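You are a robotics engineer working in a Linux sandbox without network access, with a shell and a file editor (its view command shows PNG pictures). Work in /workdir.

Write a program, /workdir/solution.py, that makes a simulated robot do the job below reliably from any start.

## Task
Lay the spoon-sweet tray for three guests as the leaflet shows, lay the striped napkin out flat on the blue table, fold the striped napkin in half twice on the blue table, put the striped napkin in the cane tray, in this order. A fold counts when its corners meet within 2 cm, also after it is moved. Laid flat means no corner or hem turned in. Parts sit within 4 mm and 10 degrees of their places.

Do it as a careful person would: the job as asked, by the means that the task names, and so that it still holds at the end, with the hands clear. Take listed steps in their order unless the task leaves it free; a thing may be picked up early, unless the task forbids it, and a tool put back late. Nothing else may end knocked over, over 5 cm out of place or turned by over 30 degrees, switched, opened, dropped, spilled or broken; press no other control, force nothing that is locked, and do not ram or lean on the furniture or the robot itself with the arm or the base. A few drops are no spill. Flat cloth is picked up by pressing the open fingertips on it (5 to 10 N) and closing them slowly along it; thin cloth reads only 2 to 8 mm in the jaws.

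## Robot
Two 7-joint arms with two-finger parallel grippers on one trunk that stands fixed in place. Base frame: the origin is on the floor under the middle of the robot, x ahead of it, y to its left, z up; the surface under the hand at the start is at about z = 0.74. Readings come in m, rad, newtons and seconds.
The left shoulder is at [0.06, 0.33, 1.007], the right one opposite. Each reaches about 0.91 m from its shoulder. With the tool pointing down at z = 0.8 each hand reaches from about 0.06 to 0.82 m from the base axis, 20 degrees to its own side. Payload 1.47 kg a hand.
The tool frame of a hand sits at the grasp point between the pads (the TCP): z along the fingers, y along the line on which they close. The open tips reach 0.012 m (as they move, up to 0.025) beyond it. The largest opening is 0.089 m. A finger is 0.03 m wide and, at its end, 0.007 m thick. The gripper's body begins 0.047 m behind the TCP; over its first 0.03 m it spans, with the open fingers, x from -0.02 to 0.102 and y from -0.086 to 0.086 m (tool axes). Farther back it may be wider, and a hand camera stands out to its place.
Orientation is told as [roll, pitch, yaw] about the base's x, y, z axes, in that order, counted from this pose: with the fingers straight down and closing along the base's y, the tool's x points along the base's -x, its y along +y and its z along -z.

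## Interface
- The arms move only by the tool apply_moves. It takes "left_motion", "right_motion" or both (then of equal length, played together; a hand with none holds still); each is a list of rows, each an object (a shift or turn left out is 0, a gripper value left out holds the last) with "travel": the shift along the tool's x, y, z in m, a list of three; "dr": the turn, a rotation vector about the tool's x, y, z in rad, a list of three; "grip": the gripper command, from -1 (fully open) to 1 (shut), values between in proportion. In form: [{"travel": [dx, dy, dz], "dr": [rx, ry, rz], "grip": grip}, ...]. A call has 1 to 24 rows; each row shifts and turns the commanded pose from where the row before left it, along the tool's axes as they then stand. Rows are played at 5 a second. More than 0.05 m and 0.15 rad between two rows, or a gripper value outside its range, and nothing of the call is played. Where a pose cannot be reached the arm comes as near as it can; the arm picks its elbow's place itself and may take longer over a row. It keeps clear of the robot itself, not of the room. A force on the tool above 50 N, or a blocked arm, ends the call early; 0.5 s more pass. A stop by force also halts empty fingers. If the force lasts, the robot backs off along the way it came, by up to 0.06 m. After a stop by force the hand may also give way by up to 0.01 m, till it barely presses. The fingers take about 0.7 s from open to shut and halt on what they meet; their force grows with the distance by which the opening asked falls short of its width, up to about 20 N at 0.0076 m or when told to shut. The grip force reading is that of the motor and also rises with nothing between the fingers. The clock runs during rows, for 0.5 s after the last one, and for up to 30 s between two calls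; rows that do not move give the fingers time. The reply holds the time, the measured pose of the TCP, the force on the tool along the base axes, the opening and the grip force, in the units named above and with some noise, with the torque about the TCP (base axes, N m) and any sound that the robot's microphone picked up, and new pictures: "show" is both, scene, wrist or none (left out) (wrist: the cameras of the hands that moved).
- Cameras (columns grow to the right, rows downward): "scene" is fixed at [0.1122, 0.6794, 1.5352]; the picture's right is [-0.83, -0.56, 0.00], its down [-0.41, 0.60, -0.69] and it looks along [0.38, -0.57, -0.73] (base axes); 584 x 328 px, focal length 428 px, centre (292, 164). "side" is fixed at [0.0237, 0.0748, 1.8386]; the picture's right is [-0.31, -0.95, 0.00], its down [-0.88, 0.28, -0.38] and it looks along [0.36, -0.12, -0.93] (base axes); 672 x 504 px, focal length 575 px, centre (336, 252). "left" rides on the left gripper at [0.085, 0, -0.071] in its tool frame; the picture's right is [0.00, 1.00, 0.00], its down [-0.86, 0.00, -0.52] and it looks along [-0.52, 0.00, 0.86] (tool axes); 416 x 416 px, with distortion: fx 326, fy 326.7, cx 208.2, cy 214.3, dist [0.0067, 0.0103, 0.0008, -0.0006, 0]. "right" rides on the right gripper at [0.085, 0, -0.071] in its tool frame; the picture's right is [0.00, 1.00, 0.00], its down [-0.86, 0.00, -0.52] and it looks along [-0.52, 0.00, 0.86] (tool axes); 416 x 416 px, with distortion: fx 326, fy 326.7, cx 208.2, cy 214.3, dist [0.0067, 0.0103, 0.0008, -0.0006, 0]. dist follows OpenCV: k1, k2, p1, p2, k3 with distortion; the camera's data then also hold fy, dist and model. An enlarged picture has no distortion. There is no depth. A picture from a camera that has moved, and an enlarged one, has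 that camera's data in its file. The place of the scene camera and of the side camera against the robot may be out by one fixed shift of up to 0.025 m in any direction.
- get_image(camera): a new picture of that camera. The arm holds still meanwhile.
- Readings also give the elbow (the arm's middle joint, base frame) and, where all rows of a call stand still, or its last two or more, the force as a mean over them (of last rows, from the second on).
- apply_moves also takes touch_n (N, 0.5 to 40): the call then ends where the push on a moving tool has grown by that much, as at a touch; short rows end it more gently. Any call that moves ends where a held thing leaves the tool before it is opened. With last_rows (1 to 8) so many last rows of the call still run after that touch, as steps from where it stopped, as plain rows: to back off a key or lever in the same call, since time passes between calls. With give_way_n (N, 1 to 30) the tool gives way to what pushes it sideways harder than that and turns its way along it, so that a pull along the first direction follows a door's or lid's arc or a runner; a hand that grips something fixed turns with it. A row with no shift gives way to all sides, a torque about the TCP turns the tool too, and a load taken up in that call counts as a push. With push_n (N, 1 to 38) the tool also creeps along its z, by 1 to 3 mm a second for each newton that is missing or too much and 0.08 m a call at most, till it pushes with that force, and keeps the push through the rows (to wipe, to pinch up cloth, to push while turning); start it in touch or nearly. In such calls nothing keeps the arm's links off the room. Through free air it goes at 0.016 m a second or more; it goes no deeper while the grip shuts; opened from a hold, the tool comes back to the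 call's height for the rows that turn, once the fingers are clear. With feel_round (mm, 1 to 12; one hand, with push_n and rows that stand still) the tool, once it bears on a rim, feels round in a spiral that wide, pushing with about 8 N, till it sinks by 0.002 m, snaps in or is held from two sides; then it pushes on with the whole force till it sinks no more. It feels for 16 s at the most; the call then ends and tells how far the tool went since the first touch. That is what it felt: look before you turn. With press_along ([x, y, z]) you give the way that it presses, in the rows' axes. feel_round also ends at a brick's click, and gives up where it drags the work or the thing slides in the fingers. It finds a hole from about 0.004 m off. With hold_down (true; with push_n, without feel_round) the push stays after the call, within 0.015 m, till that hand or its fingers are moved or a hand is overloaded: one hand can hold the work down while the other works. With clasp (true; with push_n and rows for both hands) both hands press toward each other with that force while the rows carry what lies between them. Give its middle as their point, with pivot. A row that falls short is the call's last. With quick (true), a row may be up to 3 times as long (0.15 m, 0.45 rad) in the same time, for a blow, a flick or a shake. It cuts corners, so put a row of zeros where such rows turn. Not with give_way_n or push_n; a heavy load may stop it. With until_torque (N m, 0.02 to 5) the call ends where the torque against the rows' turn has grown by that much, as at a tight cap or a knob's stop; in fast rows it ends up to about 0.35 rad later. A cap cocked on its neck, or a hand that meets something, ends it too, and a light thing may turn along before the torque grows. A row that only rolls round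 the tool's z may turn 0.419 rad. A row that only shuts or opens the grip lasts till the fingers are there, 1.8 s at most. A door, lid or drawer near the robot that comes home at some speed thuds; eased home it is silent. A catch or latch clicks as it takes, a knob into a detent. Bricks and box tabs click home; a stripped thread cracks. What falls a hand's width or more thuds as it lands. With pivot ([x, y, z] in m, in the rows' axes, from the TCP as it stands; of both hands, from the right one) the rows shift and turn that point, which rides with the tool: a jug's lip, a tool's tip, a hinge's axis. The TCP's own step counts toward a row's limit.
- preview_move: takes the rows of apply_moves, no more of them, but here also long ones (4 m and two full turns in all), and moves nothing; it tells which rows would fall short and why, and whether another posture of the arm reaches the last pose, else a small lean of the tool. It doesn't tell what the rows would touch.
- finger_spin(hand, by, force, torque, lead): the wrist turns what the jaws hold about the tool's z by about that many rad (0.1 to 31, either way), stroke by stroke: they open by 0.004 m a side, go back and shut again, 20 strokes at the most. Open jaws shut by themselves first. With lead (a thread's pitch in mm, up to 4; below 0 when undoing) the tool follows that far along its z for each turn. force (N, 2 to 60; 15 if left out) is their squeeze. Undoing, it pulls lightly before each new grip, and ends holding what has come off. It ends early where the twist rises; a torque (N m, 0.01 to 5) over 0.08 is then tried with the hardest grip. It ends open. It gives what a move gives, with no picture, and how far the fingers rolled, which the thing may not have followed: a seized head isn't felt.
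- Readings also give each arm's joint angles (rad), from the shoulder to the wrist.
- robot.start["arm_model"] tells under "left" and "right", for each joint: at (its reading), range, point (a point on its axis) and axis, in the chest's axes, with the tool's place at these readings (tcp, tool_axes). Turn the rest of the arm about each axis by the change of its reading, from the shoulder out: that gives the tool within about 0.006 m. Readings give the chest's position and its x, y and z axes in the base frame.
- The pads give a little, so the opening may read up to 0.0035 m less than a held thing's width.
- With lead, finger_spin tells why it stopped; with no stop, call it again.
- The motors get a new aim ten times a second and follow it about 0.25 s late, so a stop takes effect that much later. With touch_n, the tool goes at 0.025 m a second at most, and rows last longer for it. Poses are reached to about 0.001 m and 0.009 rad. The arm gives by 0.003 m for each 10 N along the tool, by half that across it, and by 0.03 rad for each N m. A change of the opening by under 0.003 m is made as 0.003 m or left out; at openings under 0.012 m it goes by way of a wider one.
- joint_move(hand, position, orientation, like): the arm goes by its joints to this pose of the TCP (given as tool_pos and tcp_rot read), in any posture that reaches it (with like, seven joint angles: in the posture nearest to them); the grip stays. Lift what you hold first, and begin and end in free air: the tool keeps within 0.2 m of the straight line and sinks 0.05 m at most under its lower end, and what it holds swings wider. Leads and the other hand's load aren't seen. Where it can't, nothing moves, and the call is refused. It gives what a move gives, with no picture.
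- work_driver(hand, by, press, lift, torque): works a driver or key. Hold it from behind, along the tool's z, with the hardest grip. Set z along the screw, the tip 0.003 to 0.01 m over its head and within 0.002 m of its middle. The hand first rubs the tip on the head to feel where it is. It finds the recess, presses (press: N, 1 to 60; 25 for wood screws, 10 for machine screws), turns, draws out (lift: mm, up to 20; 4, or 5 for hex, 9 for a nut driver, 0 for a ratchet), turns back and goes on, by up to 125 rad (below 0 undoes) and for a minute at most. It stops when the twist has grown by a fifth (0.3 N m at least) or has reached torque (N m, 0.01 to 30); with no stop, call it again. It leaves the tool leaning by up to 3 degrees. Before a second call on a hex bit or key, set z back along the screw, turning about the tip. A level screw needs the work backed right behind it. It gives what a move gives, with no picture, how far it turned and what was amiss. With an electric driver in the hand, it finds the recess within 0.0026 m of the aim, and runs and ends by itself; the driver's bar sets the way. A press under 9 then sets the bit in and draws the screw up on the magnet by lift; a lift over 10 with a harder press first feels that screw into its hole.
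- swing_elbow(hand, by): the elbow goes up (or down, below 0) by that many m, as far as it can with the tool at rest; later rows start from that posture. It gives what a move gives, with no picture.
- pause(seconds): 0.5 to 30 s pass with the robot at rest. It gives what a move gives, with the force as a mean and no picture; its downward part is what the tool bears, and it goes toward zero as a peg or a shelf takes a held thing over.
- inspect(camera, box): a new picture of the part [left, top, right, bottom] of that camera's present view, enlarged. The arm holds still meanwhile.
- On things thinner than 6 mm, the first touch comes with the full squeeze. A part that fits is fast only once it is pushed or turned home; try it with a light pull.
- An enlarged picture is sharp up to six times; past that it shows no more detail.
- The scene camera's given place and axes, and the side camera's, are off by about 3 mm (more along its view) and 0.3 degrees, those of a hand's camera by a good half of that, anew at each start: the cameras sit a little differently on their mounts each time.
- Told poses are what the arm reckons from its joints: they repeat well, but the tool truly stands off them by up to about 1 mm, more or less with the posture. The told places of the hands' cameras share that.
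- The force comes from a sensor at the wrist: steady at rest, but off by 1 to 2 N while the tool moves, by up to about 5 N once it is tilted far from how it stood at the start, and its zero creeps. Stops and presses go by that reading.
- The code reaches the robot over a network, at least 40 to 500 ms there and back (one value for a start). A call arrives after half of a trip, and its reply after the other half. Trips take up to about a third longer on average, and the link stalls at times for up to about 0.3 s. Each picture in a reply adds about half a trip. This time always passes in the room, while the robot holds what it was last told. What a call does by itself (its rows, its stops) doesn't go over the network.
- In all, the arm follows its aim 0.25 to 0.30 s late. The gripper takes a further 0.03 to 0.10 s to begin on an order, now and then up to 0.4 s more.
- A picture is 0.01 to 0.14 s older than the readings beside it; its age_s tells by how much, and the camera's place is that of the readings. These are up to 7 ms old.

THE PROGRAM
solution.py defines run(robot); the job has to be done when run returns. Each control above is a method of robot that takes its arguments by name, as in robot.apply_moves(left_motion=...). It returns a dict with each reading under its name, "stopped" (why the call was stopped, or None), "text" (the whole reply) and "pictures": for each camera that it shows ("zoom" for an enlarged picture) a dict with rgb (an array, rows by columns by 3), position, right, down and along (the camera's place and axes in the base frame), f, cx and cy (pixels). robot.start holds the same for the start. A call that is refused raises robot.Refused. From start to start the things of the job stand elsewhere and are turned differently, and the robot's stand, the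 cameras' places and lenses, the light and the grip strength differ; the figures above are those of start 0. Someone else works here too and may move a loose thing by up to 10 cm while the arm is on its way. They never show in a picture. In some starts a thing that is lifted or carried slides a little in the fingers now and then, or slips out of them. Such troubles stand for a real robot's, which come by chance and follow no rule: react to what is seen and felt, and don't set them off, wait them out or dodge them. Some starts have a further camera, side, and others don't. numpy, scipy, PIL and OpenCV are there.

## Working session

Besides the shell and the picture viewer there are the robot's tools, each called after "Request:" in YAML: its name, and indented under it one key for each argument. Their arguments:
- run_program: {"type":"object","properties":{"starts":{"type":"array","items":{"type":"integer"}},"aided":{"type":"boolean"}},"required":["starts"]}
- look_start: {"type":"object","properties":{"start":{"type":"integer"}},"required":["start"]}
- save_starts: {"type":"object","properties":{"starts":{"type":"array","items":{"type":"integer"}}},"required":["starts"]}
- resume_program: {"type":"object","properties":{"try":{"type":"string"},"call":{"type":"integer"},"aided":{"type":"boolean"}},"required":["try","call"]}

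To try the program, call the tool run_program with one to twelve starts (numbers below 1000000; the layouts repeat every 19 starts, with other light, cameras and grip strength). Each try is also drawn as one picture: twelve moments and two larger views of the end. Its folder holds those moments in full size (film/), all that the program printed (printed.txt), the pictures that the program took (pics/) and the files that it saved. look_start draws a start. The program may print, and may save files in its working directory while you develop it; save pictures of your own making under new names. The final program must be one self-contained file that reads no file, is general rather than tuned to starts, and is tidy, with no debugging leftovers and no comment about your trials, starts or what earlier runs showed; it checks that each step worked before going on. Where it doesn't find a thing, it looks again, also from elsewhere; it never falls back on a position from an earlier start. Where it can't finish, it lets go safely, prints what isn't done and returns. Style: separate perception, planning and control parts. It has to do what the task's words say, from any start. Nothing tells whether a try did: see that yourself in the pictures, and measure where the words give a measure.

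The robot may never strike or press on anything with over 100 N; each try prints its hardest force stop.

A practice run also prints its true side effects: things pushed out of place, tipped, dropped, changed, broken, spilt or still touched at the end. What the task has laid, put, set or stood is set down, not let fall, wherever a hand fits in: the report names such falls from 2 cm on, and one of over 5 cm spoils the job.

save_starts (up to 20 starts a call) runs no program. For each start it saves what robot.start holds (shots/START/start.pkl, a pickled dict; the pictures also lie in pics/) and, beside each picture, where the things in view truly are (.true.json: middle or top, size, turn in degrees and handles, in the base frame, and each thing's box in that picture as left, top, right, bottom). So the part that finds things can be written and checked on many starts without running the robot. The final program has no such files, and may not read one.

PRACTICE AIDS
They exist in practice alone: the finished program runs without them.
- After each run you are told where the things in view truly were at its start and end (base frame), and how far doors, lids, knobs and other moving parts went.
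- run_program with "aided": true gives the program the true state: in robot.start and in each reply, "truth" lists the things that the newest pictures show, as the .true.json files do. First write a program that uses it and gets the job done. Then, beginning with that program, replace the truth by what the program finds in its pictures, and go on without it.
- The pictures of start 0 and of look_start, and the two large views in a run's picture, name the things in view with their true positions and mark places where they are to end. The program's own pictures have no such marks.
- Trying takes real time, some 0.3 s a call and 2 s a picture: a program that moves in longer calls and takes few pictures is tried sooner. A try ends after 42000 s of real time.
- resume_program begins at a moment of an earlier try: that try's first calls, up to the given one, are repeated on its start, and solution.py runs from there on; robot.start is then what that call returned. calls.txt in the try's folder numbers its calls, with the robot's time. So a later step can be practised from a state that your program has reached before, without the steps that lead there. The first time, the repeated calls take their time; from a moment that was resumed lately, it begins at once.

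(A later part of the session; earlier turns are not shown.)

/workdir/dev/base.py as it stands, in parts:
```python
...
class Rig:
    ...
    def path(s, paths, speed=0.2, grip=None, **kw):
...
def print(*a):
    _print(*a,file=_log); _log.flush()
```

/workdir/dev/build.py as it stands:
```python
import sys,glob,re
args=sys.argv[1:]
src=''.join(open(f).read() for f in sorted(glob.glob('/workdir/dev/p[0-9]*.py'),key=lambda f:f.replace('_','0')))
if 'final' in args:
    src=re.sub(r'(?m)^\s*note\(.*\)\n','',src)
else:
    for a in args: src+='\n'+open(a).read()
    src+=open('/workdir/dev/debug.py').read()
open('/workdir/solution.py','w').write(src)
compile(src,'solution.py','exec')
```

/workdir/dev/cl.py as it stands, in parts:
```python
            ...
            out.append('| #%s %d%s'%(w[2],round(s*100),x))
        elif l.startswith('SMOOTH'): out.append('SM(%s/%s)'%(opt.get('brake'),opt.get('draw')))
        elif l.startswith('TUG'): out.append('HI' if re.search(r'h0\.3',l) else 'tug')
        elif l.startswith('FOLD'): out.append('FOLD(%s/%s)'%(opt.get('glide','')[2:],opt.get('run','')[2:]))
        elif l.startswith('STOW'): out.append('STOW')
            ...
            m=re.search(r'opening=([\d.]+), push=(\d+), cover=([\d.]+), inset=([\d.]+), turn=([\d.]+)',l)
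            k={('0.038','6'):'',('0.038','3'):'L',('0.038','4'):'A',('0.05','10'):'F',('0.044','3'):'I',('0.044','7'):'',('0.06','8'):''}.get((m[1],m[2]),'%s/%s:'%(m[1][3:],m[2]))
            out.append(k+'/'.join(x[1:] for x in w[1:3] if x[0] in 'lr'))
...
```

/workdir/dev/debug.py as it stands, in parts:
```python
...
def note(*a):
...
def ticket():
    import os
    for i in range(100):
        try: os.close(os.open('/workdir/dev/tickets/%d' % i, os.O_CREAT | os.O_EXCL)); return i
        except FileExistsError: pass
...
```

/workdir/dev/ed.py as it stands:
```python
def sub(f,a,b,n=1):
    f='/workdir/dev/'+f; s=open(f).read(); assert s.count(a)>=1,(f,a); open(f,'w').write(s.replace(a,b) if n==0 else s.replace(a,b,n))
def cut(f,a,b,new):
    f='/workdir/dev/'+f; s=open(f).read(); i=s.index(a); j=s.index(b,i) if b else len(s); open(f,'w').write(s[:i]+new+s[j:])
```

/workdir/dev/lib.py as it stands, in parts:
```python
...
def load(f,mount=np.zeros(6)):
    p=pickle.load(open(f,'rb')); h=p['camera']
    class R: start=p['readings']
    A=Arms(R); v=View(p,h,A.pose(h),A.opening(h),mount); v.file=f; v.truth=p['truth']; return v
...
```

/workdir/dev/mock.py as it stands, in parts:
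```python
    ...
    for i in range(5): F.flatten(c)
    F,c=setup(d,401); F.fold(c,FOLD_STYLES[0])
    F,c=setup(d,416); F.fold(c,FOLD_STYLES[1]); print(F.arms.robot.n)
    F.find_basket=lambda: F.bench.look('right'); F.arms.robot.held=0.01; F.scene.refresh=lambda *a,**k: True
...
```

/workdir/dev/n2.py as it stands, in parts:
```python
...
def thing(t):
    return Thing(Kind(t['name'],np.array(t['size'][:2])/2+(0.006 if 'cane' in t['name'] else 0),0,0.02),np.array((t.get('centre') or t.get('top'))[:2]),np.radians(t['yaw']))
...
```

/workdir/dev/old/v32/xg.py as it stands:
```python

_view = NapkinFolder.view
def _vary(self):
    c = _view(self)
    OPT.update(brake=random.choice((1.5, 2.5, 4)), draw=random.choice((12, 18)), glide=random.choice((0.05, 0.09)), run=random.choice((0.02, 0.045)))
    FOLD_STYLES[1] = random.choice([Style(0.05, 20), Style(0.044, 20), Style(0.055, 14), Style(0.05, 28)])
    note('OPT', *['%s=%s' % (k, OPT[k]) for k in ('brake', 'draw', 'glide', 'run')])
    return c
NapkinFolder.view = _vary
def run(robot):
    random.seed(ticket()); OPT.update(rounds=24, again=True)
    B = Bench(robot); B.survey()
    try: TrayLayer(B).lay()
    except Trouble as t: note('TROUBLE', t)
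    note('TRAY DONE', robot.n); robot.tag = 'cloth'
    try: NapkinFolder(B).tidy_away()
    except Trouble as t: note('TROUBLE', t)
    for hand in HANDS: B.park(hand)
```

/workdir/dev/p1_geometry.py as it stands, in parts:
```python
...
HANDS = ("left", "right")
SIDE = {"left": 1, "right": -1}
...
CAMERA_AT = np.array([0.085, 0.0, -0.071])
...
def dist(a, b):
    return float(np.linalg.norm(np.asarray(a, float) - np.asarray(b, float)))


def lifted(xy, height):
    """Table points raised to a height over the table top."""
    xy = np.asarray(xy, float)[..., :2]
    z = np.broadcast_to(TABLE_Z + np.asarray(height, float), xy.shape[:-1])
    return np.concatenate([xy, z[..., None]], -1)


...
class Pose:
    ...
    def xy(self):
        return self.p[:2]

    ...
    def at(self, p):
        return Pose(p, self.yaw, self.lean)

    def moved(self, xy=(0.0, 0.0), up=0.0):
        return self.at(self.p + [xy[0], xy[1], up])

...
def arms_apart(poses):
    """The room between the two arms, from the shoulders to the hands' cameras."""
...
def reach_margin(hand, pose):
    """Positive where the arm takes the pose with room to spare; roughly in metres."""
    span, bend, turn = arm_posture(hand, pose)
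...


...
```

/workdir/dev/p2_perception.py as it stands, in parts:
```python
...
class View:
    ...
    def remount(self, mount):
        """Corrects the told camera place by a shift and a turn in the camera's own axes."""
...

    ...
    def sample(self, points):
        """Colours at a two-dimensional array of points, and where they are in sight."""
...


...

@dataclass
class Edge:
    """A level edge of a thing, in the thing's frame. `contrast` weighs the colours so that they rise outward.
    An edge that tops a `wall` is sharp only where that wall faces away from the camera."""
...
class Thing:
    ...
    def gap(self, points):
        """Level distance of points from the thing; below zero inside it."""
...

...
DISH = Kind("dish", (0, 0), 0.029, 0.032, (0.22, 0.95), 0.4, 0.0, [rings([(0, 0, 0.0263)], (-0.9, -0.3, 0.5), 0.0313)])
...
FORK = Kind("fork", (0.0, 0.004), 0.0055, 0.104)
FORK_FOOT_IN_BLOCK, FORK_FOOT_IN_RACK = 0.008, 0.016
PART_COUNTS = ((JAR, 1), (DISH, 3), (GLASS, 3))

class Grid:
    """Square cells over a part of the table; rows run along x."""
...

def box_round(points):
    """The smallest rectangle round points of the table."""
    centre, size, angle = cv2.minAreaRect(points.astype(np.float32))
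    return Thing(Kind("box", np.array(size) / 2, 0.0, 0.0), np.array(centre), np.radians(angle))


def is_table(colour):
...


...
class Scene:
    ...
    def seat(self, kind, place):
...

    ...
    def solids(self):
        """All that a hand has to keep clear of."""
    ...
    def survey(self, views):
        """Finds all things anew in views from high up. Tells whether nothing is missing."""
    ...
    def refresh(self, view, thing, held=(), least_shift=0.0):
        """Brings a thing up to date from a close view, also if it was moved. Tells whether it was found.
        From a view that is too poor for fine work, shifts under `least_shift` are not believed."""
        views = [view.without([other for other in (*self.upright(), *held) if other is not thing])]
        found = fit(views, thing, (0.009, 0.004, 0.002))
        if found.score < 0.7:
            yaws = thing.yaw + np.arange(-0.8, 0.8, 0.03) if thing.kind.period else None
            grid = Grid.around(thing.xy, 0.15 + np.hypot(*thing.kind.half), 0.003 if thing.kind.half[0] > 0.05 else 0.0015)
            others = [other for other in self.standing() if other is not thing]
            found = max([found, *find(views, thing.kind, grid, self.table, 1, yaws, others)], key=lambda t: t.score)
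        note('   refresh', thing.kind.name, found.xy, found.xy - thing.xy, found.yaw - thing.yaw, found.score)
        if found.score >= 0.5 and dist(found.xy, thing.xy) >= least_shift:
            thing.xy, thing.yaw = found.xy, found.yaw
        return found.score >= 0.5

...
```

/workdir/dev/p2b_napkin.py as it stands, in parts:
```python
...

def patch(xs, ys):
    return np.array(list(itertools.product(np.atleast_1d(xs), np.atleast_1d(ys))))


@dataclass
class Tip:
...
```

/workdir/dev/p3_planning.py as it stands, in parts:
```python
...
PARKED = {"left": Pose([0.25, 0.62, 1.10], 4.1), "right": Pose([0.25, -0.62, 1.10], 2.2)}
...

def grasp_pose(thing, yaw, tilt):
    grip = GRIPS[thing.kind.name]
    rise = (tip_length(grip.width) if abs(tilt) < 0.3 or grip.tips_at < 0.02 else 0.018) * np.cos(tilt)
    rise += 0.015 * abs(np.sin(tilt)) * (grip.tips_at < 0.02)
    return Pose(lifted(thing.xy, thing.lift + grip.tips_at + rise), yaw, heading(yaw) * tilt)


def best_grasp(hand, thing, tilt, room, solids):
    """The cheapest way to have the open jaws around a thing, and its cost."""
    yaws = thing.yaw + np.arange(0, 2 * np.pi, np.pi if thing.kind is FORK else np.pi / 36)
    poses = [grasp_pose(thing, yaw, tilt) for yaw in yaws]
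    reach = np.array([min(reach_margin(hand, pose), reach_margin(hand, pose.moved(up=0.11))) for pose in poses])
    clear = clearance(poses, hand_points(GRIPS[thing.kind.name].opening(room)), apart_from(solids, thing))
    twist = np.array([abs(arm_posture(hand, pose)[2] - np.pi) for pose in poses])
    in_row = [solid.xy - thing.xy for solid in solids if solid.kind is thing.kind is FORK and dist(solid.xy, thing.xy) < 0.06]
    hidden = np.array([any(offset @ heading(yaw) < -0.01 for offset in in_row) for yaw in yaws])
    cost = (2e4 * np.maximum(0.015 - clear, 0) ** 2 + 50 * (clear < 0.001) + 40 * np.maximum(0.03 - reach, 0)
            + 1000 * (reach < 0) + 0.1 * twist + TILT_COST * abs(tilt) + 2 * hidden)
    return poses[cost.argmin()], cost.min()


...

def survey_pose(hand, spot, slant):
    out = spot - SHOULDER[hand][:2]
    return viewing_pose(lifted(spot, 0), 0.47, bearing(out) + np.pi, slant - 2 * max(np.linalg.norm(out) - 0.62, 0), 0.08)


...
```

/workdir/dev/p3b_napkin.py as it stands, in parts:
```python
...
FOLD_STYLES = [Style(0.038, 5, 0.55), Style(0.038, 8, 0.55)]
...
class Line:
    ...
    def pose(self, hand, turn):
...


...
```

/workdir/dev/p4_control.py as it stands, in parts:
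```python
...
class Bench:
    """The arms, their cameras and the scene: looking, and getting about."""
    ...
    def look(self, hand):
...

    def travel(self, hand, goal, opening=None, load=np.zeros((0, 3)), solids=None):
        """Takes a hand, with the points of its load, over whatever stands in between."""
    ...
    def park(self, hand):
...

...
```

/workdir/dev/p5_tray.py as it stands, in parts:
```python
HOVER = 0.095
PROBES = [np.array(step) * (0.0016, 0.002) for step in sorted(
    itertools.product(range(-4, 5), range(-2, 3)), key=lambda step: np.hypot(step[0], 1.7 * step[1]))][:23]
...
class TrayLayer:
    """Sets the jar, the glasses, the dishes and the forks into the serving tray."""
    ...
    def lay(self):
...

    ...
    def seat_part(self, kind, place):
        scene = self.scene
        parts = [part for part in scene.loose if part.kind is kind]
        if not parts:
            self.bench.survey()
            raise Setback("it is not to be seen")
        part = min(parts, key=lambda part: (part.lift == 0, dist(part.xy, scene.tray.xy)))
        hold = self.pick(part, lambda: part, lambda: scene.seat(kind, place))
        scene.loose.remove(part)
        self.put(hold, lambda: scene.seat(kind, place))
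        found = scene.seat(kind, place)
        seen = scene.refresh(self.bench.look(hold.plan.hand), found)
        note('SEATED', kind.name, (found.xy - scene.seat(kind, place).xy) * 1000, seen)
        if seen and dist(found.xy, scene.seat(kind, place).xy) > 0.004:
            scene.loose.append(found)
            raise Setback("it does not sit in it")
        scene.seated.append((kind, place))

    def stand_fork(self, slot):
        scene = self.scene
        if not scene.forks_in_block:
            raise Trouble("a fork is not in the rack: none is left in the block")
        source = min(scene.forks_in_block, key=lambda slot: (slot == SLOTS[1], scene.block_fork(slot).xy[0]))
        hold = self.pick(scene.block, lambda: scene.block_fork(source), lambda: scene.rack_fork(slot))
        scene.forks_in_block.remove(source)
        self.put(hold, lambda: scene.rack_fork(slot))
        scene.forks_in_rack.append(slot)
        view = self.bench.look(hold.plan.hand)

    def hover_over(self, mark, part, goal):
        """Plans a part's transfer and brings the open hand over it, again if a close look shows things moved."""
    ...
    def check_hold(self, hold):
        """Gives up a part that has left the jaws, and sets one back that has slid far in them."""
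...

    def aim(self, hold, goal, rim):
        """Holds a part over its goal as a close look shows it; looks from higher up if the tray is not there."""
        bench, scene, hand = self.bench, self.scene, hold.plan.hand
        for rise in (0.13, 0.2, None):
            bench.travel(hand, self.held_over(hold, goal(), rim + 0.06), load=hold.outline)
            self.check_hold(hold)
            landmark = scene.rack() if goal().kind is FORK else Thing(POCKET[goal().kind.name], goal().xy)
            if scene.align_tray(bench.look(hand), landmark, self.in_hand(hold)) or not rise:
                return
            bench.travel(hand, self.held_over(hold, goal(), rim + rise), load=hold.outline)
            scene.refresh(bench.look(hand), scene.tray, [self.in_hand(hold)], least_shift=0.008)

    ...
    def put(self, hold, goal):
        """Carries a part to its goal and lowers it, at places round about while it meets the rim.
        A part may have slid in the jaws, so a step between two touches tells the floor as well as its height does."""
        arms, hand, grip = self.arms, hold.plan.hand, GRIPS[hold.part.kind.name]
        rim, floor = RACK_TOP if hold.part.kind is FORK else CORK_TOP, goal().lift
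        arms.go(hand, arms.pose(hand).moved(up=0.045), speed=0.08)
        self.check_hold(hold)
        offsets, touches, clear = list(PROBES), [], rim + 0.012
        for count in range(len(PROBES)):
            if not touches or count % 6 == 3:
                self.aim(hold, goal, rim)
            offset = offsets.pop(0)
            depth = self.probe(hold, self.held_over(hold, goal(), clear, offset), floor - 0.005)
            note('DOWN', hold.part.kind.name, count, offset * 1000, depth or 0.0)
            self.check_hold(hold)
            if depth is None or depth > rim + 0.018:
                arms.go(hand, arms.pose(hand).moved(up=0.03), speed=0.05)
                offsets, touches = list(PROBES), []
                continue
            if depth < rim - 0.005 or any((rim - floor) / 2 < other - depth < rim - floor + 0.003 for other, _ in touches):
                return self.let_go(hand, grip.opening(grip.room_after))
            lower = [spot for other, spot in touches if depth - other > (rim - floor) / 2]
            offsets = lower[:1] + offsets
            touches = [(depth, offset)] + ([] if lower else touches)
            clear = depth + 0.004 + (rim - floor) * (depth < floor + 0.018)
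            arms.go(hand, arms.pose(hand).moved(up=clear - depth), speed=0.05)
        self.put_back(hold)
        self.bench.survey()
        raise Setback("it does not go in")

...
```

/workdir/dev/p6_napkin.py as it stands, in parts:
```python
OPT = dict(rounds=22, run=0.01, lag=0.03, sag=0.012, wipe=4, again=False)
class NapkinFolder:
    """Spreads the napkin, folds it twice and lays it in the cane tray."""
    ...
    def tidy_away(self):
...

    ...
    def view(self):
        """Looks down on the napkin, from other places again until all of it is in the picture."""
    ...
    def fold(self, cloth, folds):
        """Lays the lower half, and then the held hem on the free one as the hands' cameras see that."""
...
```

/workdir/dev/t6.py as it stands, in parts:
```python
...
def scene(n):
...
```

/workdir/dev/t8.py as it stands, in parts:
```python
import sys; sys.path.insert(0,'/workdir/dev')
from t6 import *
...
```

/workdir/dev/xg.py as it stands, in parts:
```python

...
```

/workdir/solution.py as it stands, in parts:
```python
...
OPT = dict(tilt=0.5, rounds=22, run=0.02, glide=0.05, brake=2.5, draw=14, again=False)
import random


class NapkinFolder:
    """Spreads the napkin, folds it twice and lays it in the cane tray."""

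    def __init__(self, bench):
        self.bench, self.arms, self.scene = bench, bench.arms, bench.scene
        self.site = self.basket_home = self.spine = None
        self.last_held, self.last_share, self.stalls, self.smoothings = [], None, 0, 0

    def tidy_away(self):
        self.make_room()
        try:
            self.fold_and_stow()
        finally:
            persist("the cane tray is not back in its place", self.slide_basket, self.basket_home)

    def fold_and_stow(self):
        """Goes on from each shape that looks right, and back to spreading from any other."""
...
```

```bash
cd /workdir/dev; cat > /tmp/e.py <<'E'
import sys; sys.path.insert(0,'/workdir/dev')
from ed import *
sub('p3_planning.py','''    reach = np.array([min(reach_margin(hand, pose), reach_margin(hand, pose.moved(up=0.11))) for pose in poses])
''','''    reach = np.array([min(room_alone(hand, pose), room_alone(hand, pose.moved(up=0.11))) for pose in poses])
''')
sub('p3_planning.py','''def grasp_pose(thing''','''def room_alone(hand, pose):
    """The margin of a pose that one hand takes while the other is parked."""
    margin = reach_margin(hand, pose)
    return min(margin, arms_apart({**PARKED, hand: pose})) if margin > 0 and SIDE[hand] * pose.p[1] < 0 else margin


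def grasp_pose(thing''')
sub('p3_planning.py','''def survey_pose(''','''def bare_spot(near, radius, scene):
    """The nearest place on the table with nothing within a radius."""
    spots = near + patch(*[np.arange(-0.4, 0.4, 0.01)] * 2)
    room = np.min([-scene.table.gap(spots), np.linalg.norm(spots - scene.napkin, axis=1) - 0.14,
                   *(solid.gap(spots) for solid in scene.solids())], 0)
    return spots[(np.linalg.norm(spots - near, axis=1) + 100 * np.maximum(radius - room, 0)).argmin()]


def survey_pose(''')
sub('p2_perception.py','''def box_round(points):''','''def fork_foot(view, foot):
    """Where the foot of a held fork is in the tool's frame, from the streak that its tines make against the bare table."""
    grid = Grid((-0.008, -0.009), (0.018, 0.009), 0.0002)
    colour, _ = view.sample(view.tool.p + np.dstack([grid.xy, np.full(grid.shape, foot[2])]) @ view.tool.R.T)
    odd = ndimage.gaussian_filter(np.linalg.norm(colour - np.median(colour, 1, keepdims=True), axis=-1), 1.5)
    if odd.max() < 0.2:
        return foot
    labels, _ = ndimage.label(odd > 0.45 * odd.max())
    streak = grid.xy[labels == labels.flat[odd.argmax()]]
    end = streak[:, 0].max()
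    return np.array([end - TINES_REACH, streak[streak[:, 0] > end - 0.004, 1].mean(), foot[2]])


def box_round(points):''')
sub('p2_perception.py','''FORK_FOOT_IN_BLOCK, FORK_FOOT_IN_RACK = 0.008, 0.016
''','''FORK_FOOT_IN_BLOCK, FORK_FOOT_IN_RACK, TINES_REACH = 0.008, 0.016, 0.0036
''')
sub('p2_perception.py','''        if found.score >= 0.5 and dist(found.xy, thing.xy) >= least_shift:
''','''        thing.score = found.score
        if found.score >= 0.5 and dist(found.xy, thing.xy) >= least_shift:
''')
sub('p2b_napkin.py','''def patch(xs, ys):
    return np.array(list(itertools.product(np.atleast_1d(xs), np.atleast_1d(ys))))


''','')
sub('p1_geometry.py','''def lifted(xy''','''def patch(xs, ys):
    return np.array(list(itertools.product(np.atleast_1d(xs), np.atleast_1d(ys))))


def lifted(xy''')
E
python3 /tmp/e.py; cat > t22b.py <<'E'
import sys,re; sys.path.insert(0,'/workdir/dev')
from lib import *
for s,n in ((173,173),(174,203),(174,226),(175,213),(177,191),(177,208),(178,183),(178,204),(179,240),(183,196)):
    d='/workdir/runs/032_start%d'%s; M={}
    for l in open(d+'/log.txt'):
        if l.startswith('mount') and l.split()[1] not in M: M[l.split()[1]]=np.array([float(x) for x in re.findall(r'-?\d+\.\d*',l)[:6]])/1000
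    v=load(f'{d}/c{n:03d}.pkl'); v.remount(M[v.hand]); print(s,n,fork_foot(v,np.array([0,0,0.097]))*1000)
E
python3 t22b.py; cat t8.py t6.py; python3 - <<'E'
import pickle
s=pickle.load(open('/workdir/shots/0/start.pkl','rb'))
print([(j['range']) for j in s['arm_model']['left']['joints']] if 'joints' in s['arm_model']['left'] else s['arm_model']['left'])
E
```

```text
173 173 [-3.4     1.0876 97.    ]
174 203 [13.4     8.3787 97.    ]
174 226 [14.      8.2489 97.    ]
175 213 [ 8.8    -7.8335 97.    ]
177 191 [14.2    -8.0544 97.    ]
177 208 [14.2     8.4545 97.    ]
178 183 [14.2     0.1175 97.    ]
178 204 [13.8    -8.3252 97.    ]
179 240 [ 5.      7.1293 97.    ]
183 196 [14.2    -8.2296 97.    ]
import sys; sys.path.insert(0,'/workdir/dev')
from t6 import *
def half_of(d,w): return Sq(Thing(NAPKIN,d.hem.moved(-d.way*0.0675,0).middle,d.hem.yaw),(.0685,w))
for n in map(int,sys.argv[1:]) if sys.argv[1:] else range(19):
    S=scene(n); others=[t for t in S.solids() if t is not S.basket]; site=plan_site(S.table,others); sh=plan_shift(S.basket,site,S.table,others); S.basket.xy=S.basket.xy+sh
    c=Sq(site,(.137,.137)); T=c.tips(); out={}; t0=time.time()
    for l,r in itertools.permutations(T,2):
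        y=wrap(Line.between(l.xy,r.xy).yaw-site.yaw)
        if dist(l.xy,r.xy)<0.3 and abs(y)<2.1:
            m=site.inward((l.xy+r.xy)/2); k='far' if m[0]>.1 else 'near' if m[0]<-.1 else 'L' if m[1]>0 else 'R'; out[k]=max(out.get(k,-999),round(1000*plan_spreading(c,l,r,PLAIN,site,S.solids()).margin))
    t1=time.time(); f1=plan_doubling(c,hems_of(c),0.135,FOLD_STYLES[0],site,S.table,S.solids()); c2=half_of(f1,.137); t2=time.time()
    f2=plan_doubling(c2,hems_of(c2),0.135,FOLD_STYLES[1],site,S.table,S.solids()); t3=time.time()
    if not f2: print(n,'NONE',f1.carry.margin,f1.hem,site.xy); continue
    st=plan_stowing(half_of(f2,.0685),f2.hem.yaw+np.pi*(f2.way>0),S.basket,others)
    fl=[]
    for k in c.corners():
        d=plan_doubling(c,[h for h in hems_of(c) if dist(h.middle,k)>0.24],0.17,FOLD_STYLES[0],site,S.table,S.solids()); fl.append('%.0f/%.0f'%(d.carry.margin*1000 if d else -99,1000*plan_wipe(Flaw(k,unit(k-c.centre),0.012),S.solids()).margin))
    D=lambda f:'%.0f w%d y%.1f>%.1f %s'%(f.carry.margin*1000,f.way,wrap(f.carry.up[0].yaw-site.yaw),wrap(f.hem.yaw-site.yaw),np.round(100*site.inward(f.hem.moved(-f.way*.0675,0).middle)).astype(int))
    print(n,site.xy,'%.2f'%site.yaw,*['%s %d'%x for x in sorted(out.items())],'| f1',D(f1),'f2',D(f2),'stow %.0f'%(st.margin*1000),'flip/wipe',*fl,'%.0f %.0f'%(t2-t1,t3-t2),flush=True)
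import sys,time; sys.path.insert(0,'/workdir/dev')
from t5 import *
Line.__repr__ = lambda s: 'Line(%.3f %.3f y%.2f s%.3f h%.3f)' % (*s.middle, s.yaw, s.span, s.height)
class Sq(Cloth):
    def __init__(s,site,half):
        s.grid=Grid.around(site.xy,0.3,0.001); s.mask=(np.abs(site.inward(s.grid.xy))<half).all(-1); s.centre=site.xy; s.red=s.mask*0.0
        s.outline=s.grid.xy[s.mask&~ndimage.binary_erosion(s.mask)]; s.inside=(ndimage.distance_transform_edt(s.mask)-ndimage.distance_transform_edt(~s.mask))*0.001
L=pickle.load(open('/workdir/dev/layouts.pk','rb'))
def scene(n):
    S=Scene(); o=L[n]
    def th(k,kind): t=o[k]; return Thing(kind,np.array((t.get('centre') or t.get('top'))[:2]),np.radians(t['yaw']))
    S.table=th('blue table',Kind('table',np.array(o['blue table']['size'][:2])/2,0,0)); S.tray=th('serving tray',TRAY); S.basket=th('cane tray',BASKET); S.block=th('fork block',BLOCK)
    S.leaflet=th('leaflet',LEAFLET); S.leaflet.yaw=wrap(S.leaflet.yaw+(np.pi/2 if o['leaflet']['size'][0]>0.3 else 0),np.pi)
    S.seated=[(k,p) for k in (JAR,GLASS,DISH) for p in POCKETS[k.name]]; S.forks_in_block=[]; S.forks_in_rack=list(SLOTS); return S
{'at': [0.93427, -0.43825, -0.30212, 2.11499, -0.12776, 1.4488, -2.46632], 'range': [[-3.05433, 3.05433], [-2.02458, 2.05949], [-3.05433, 3.05433], [-0.05236, 3.15905], [-3.05433, 3.05433], [-1.65806, 3.10669], [-3.05433, 3.05433]], 'point': [[0.06, 0.33, 0.0], [0.06, 0.33, 0.0], [-0.0139, 0.43, 0.2653], [0.0256, 0.4028, 0.2866], [0.3046, 0.1922, 0.321], [0.3046, 0.1922, 0.321], [0.3639, 0.1448, 0.224]], 'axis': [[0.0, 0.0, -1.0], [0.8042, 0.5944, 0.0], [0.2522, -0.3413, -0.9055], [0.6076, 0.7842, -0.1263], [-0.7749, 0.6201, 0.1222], [0.6248, 0.7808, 0.0001], [0.0003, -0.0004, 1.0]], 'slides': [False, False, False, False, False, False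, False], 'tcp': [0.3638, 0.1448, 0.0742], 'tool_axes': [[-1.0, -0.0004, 0.0003], [-0.0004, 1.0, 0.0004], [-0.0003, 0.0004, -1.0]]}
```

```bash
cd /workdir/dev; sed -i 's/Grid((-0.008, -0.009), (0.018, 0.009), 0.0002)/Grid((-0.008, -0.009), (0.010, 0.009), 0.0002)/' p2_perception.py; python3 t22b.py;  sed -i 's/Grid((-0.008, -0.009), (0.010, 0.009), 0.0002)/Grid((-0.01, -0.008), (0.014, 0.008), 0.0002)/' p2_perception.py
```

```text
173 173 [-3.4     1.0876 97.    ]
174 203 [-3.8    -0.1264 97.    ]
174 226 [-4.8    -1.5092 97.    ]
175 213 [ 6.2    -7.9492 97.    ]
177 191 [-5.     -0.4389 97.    ]
177 208 [-4.8    -0.0694 97.    ]
178 183 [-3.     -1.6675 97.    ]
178 204 [-3.2    -1.8599 97.    ]
179 240 [ 5.      7.1293 97.    ]
183 196 [ 0.      0.1032 97.    ]
```

```bash
cd /workdir/dev; cat > /tmp/e.py <<'E'
import sys; sys.path.insert(0,'/workdir/dev')
from ed import *
sub('p2_perception.py','''    if odd.max() < 0.2:
''','''    if odd.max() < 0.2 or not is_table(np.median(colour, (0, 1))):
''')
cut('p5_tray.py','PROBES = [','\n\n@dataclass','''SPIRAL = sorted(patch(np.arange(-3, 4) * 0.0016, np.arange(-1, 2) * 0.002), key=lambda step: np.hypot(step[0], 1.2 * step[1]))
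PROBES = SPIRAL[:3] + SPIRAL[:5] + SPIRAL[:11]
''')
sub('p5_tray.py','''        if seen and dist(found.xy, scene.seat(kind, place).xy) > 0.004:
''','''        if seen and (dist(found.xy, scene.seat(kind, place).xy) > 0.004 or kind is DISH and found.score < 0.65):
''')
sub('p5_tray.py','''        view = self.bench.look(hold.plan.hand)

''','''        note('RACKED', self.bench.look(hold.plan.hand).hand)

''')
sub('p5_tray.py','''    def aim(self, hold, goal, rim):
        """Holds a part over its goal as a close look shows it; looks from higher up if the tray is not there."""
        bench, scene, hand = self.bench, self.scene, hold.plan.hand
''','''    def sight_tines(self, hold):
        """Holds a fork over the bare table to see where its foot is, since it turns easily between the pads."""
        hand, pose = hold.plan.hand, self.arms.pose(hold.plan.hand)
        sight = pose.R @ (hold.foot - CAMERA_AT)
        to_table = pose.R @ hold.foot - 0.13 * sight / sight[2]
        spot = bare_spot(pose.xy + to_table[:2], 0.06, self.scene)
        self.bench.travel(hand, pose.at(lifted(spot, 0) - to_table), load=hold.outline)
        self.check_hold(hold)
        hold.foot = fork_foot(self.bench.look(hand), hold.foot)
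        note('TINES', hold.foot * 1000)

    def aim(self, hold, goal, rim):
        """Holds a part over its goal as a close look shows it; looks from higher up if the tray is not there."""
        bench, scene, hand = self.bench, self.scene, hold.plan.hand
        if hold.part.kind is FORK:
            self.sight_tines(hold)
''')
sub('p5_tray.py','''            if not touches or count % 6 == 3:
                self.aim(hold, goal, rim)
            offset = offsets.pop(0)
''','''            offset = offsets.pop(0)
            if not touches or not offset.any() and (hold.part.kind is FORK or count == 3):
                self.aim(hold, goal, rim)
''')
sub('p5_tray.py','''            lower = [spot for''','''            if hold.part.kind is FORK:
                hold.foot[2], depth = hold.foot[2] + depth - rim, rim
            lower = [spot for''')
open('/workdir/dev/xg.py','w').write('''
import random
_view = NapkinFolder.view
def _vary(self):
    c = _view(self)
    OPT.update(lag=random.choice((0.02, 0.035)), sag=random.choice((0.008, 0.02)), wipe=random.choice((3, 5)), run=random.choice((0.0, 0.02)))
    note('OPT', *['%s=%s' % (k, OPT[k]) for k in ('lag', 'sag', 'wipe', 'run')])
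    return c
NapkinFolder.view = _vary
def run(robot):
    random.seed(ticket()); OPT.update(rounds=15, again=True)
    B = Bench(robot); B.survey()
    try: TrayLayer(B).lay()
    except Trouble as t: note('TROUBLE', t)
    note('TRAY DONE', robot.n); robot.tag = 'cloth'
    try: NapkinFolder(B).tidy_away()
    except Trouble as t: note('TROUBLE', t)
    for hand in HANDS: B.park(hand)
''')
sub('mock.py','F.fold(c,FOLD_STYLES[0])','F.fold(c,0)'); sub('mock.py','F.fold(c,FOLD_STYLES[1])','F.arms.robot.held=0.003; F.fold(c,1)')
sub('cl.py','''        elif l.startswith('SMOOTH'): out.append('SM(%s/%s)'%(opt.get('brake'),opt.get('draw')))
''','''        elif l.startswith('WIPE'): out.append('WIPE%s'%opt.get('wipe',''))
        elif l.startswith('FLIP'): out.append('FLIP')
''')
sub('cl.py','''out.append('FOLD(%s/%s)'%(opt.get('glide','')[2:],opt.get('run','')[2:]))''','''out.append('FOLD(%s)'%'/'.join('%.0f'%(1000*float(opt[k])) for k in ('lag','sag','run') if k in opt))''')
sub('cl.py',"('0.044','7'):''","('0.038','5'):'',('0.038','8'):'',('0.05','7'):'F'")
E
python3 /tmp/e.py; OMP_NUM_THREADS=1 python3 mock.py 2>&1 | cut -c1-220 | tail -40
```

```text
WIPE right Flaw(xy=array([0.6108, 0.0449], dtype=float32), outward=array([0.4411, 0.8975]), depth=np.float64(0.01)) 0.00969487088348675
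TUG Tip(xy=array([0.376, 0.054]), outward=array([-0.6691,  0.7431]), turn=np.float64(1.2042771838760873), likeness=np.float32(0.11756567)) Line(middle=array([ 0.3488, -0.1323]), yaw=2.963834612632515, span=0.0, height=0.
PINCH r2.0 0.02248969485567348 Style(opening=0.038, push=6, cover=0.55, inset=0.0, turn=0.0)
EDGE Tip(xy=array([0.498, 0.07 ]), outward=array([0.3827, 0.9239]), turn=np.float64(1.0471975511965976), likeness=np.float32(0.78450924)) Tip(xy=array([ 0.605, -0.13 ]), outward=array([ 0.9026, -0.4305]), turn=np.float64
PINCH l2.0 r2.0 0.021111754310909166 Style(opening=0.038, push=3, cover=1.0, inset=0.004, turn=0.0)
SPAN 0.18862794066627553 0.276 -0.1
EDGE Tip(xy=array([0.498, 0.07 ]), outward=array([0.3827, 0.9239]), turn=np.float64(1.0471975511965976), likeness=np.float32(0.78450924)) Tip(xy=array([ 0.605, -0.13 ]), outward=array([ 0.9026, -0.4305]), turn=np.float64
PINCH l2.0 r2.0 -0.00016488392779498168 Style(opening=0.038, push=4, cover=0.5, inset=0.0, turn=1.5707963267948966)
SPAN 0.14452945988372026 0.276 -0.1
TUG Tip(xy=array([0.498, 0.07 ]), outward=array([0.3827, 0.9239]), turn=np.float64(1.0471975511965976), likeness=np.float32(0.78450924)) Line(middle=array([ 0.6107, -0.2442]), yaw=2.2780972450961725, span=0.0, height=0.3
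PINCH r2.0 0.03712588349459586 Style(opening=0.038, push=6, cover=0.55, inset=0.0, turn=0.0)
EDGE Tip(xy=array([0.498, 0.07 ]), outward=array([0.3827, 0.9239]), turn=np.float64(1.0471975511965976), likeness=np.float32(0.78450924)) Tip(xy=array([ 0.605, -0.13 ]), outward=array([ 0.9026, -0.4305]), turn=np.float64
PINCH l2.0 r2.0 0.0051300774540762985 Style(opening=0.044, push=3, cover=1.0, inset=0.025, turn=0.0)
SPAN 0.1468128059809497 0.276 -0.1
EDGE Tip(xy=array([ 0.371, -0.207]), outward=array([-0.7071, -0.7071]), turn=np.float64(1.0995574287564276), likeness=np.float32(0.28184924)) Tip(xy=array([ 0.605, -0.13 ]), outward=array([ 0.9026, -0.4305]), turn=np.flo
EDGE Tip(xy=array([ 0.605, -0.13 ]), outward=array([ 0.9026, -0.4305]), turn=np.float64(1.3613568165555772), likeness=np.float32(1.0)) Tip(xy=array([ 0.371, -0.207]), outward=array([-0.7071, -0.7071]), turn=np.float64(1.
PINCH l2.0 r2.0 0.014872668282437641 Style(opening=0.05, push=7, cover=1.0, inset=0.012, turn=0.0)
SPAN 0.1761618573925695 0.276 -0.1
EDGE Tip(xy=array([ 0.371, -0.207]), outward=array([-0.7071, -0.7071]), turn=np.float64(1.0995574287564276), likeness=np.float32(0.28184924)) Tip(xy=array([ 0.605, -0.13 ]), outward=array([ 0.9026, -0.4305]), turn=np.flo
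EDGE Tip(xy=array([ 0.605, -0.13 ]), outward=array([ 0.9026, -0.4305]), turn=np.float64(1.3613568165555772), likeness=np.float32(1.0)) Tip(xy=array([ 0.371, -0.207]), outward=array([-0.7071, -0.7071]), turn=np.float64(1.
PINCH l2.0 r2.0 0.0030000000000000677 Style(opening=0.038, push=3, cover=1.0, inset=0.004, turn=0.0)
SPAN 0.19559204994068644 0.276 -0.09999999999999991
FOLD Line(middle=array([0.4853, 0.002 ]), yaw=np.float64(1.5690456234958319), span=0.25200060244024863, height=np.float64(0.062375389869707504)) Line(middle=array([ 0.4838, -0.1635]), yaw=np.float64(1.5690456234958319), 
PINCH l2.0 r2.0 0.0079894722292102 Style(opening=0.038, push=5, cover=0.55, inset=0.0, turn=0.0)
HEM Line(middle=array([0.4841, 0.0015]), yaw=np.float64(1.5690456234958319), span=0.2720073528417936, height=0) Line(middle=array([ 0.4849, -0.1007]), yaw=-4.708537578316129, span=0.25200060244024863, height=np.float64(0
HEM Line(middle=array([0.4846, 0.039 ]), yaw=1.5653492731192094, span=0.27101095648674767, height=0.0) Line(middle=array([ 0.4851, -0.0292]), yaw=-4.712211690468497, span=0.25200060244024863, height=0.03) [array([0.3491,
HEM Line(middle=array([0.4846, 0.039 ]), yaw=1.5653492731192094, span=0.27101095648674767, height=0.0) Line(middle=array([ 0.4851, -0.0012]), yaw=-4.712211690468497, span=0.25200060244024863, height=0.018) [None, None]
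FOLD Line(middle=array([ 0.3871, -0.0245]), yaw=np.float64(-0.02339247862248224), span=0.11900603926151816, height=np.float64(0.062375389869707504)) Line(middle=array([ 0.5783, -0.0907]), yaw=np.float64(-0.25638213318648
PINCH l3.0 r3.0 0.005006039261518155 Style(opening=0.038, push=8, cover=0.55, inset=0.0, turn=0.0)
HEM Line(middle=array([ 0.4187, -0.0489]), yaw=np.float64(-0.25638213318648795), span=0.13306013678032955, height=0) Line(middle=array([ 0.5193, -0.0756]), yaw=-0.2326981413239313, span=0.11900603926151816, height=np.flo
HEM Line(middle=array([ 0.3607, -0.0229]), yaw=np.float64(-0.25638213318648795), span=0.13306013678032955, height=0) Line(middle=array([ 0.4282, -0.0418]), yaw=-0.23269814132393174, span=0.11900603926151816, height=0.03)
HEM Line(middle=array([ 0.3462, -0.0209]), yaw=-0.03571462609546594, span=0.1327955815325819, height=0.0) Line(middle=array([ 0.3882, -0.0242]), yaw=-0.011977871420408848, span=0.11900603926151816, height=0.018) [None, N
16
STOW Line(middle=array([ 0.441, -0.426]), yaw=np.float64(-0.169780799642824), span=0.0, height=0.01) 0.027764007708696373
it was moved
PINCH r10.0 0.02259702714967814 Style(opening=0.05, push=10, cover=1.0, inset=0.0, turn=0.0)
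```

```bash
cd /workdir; rm -f dev/tickets/*; python3 dev/build.py dev/xg.py
```

```text
(no output)
```

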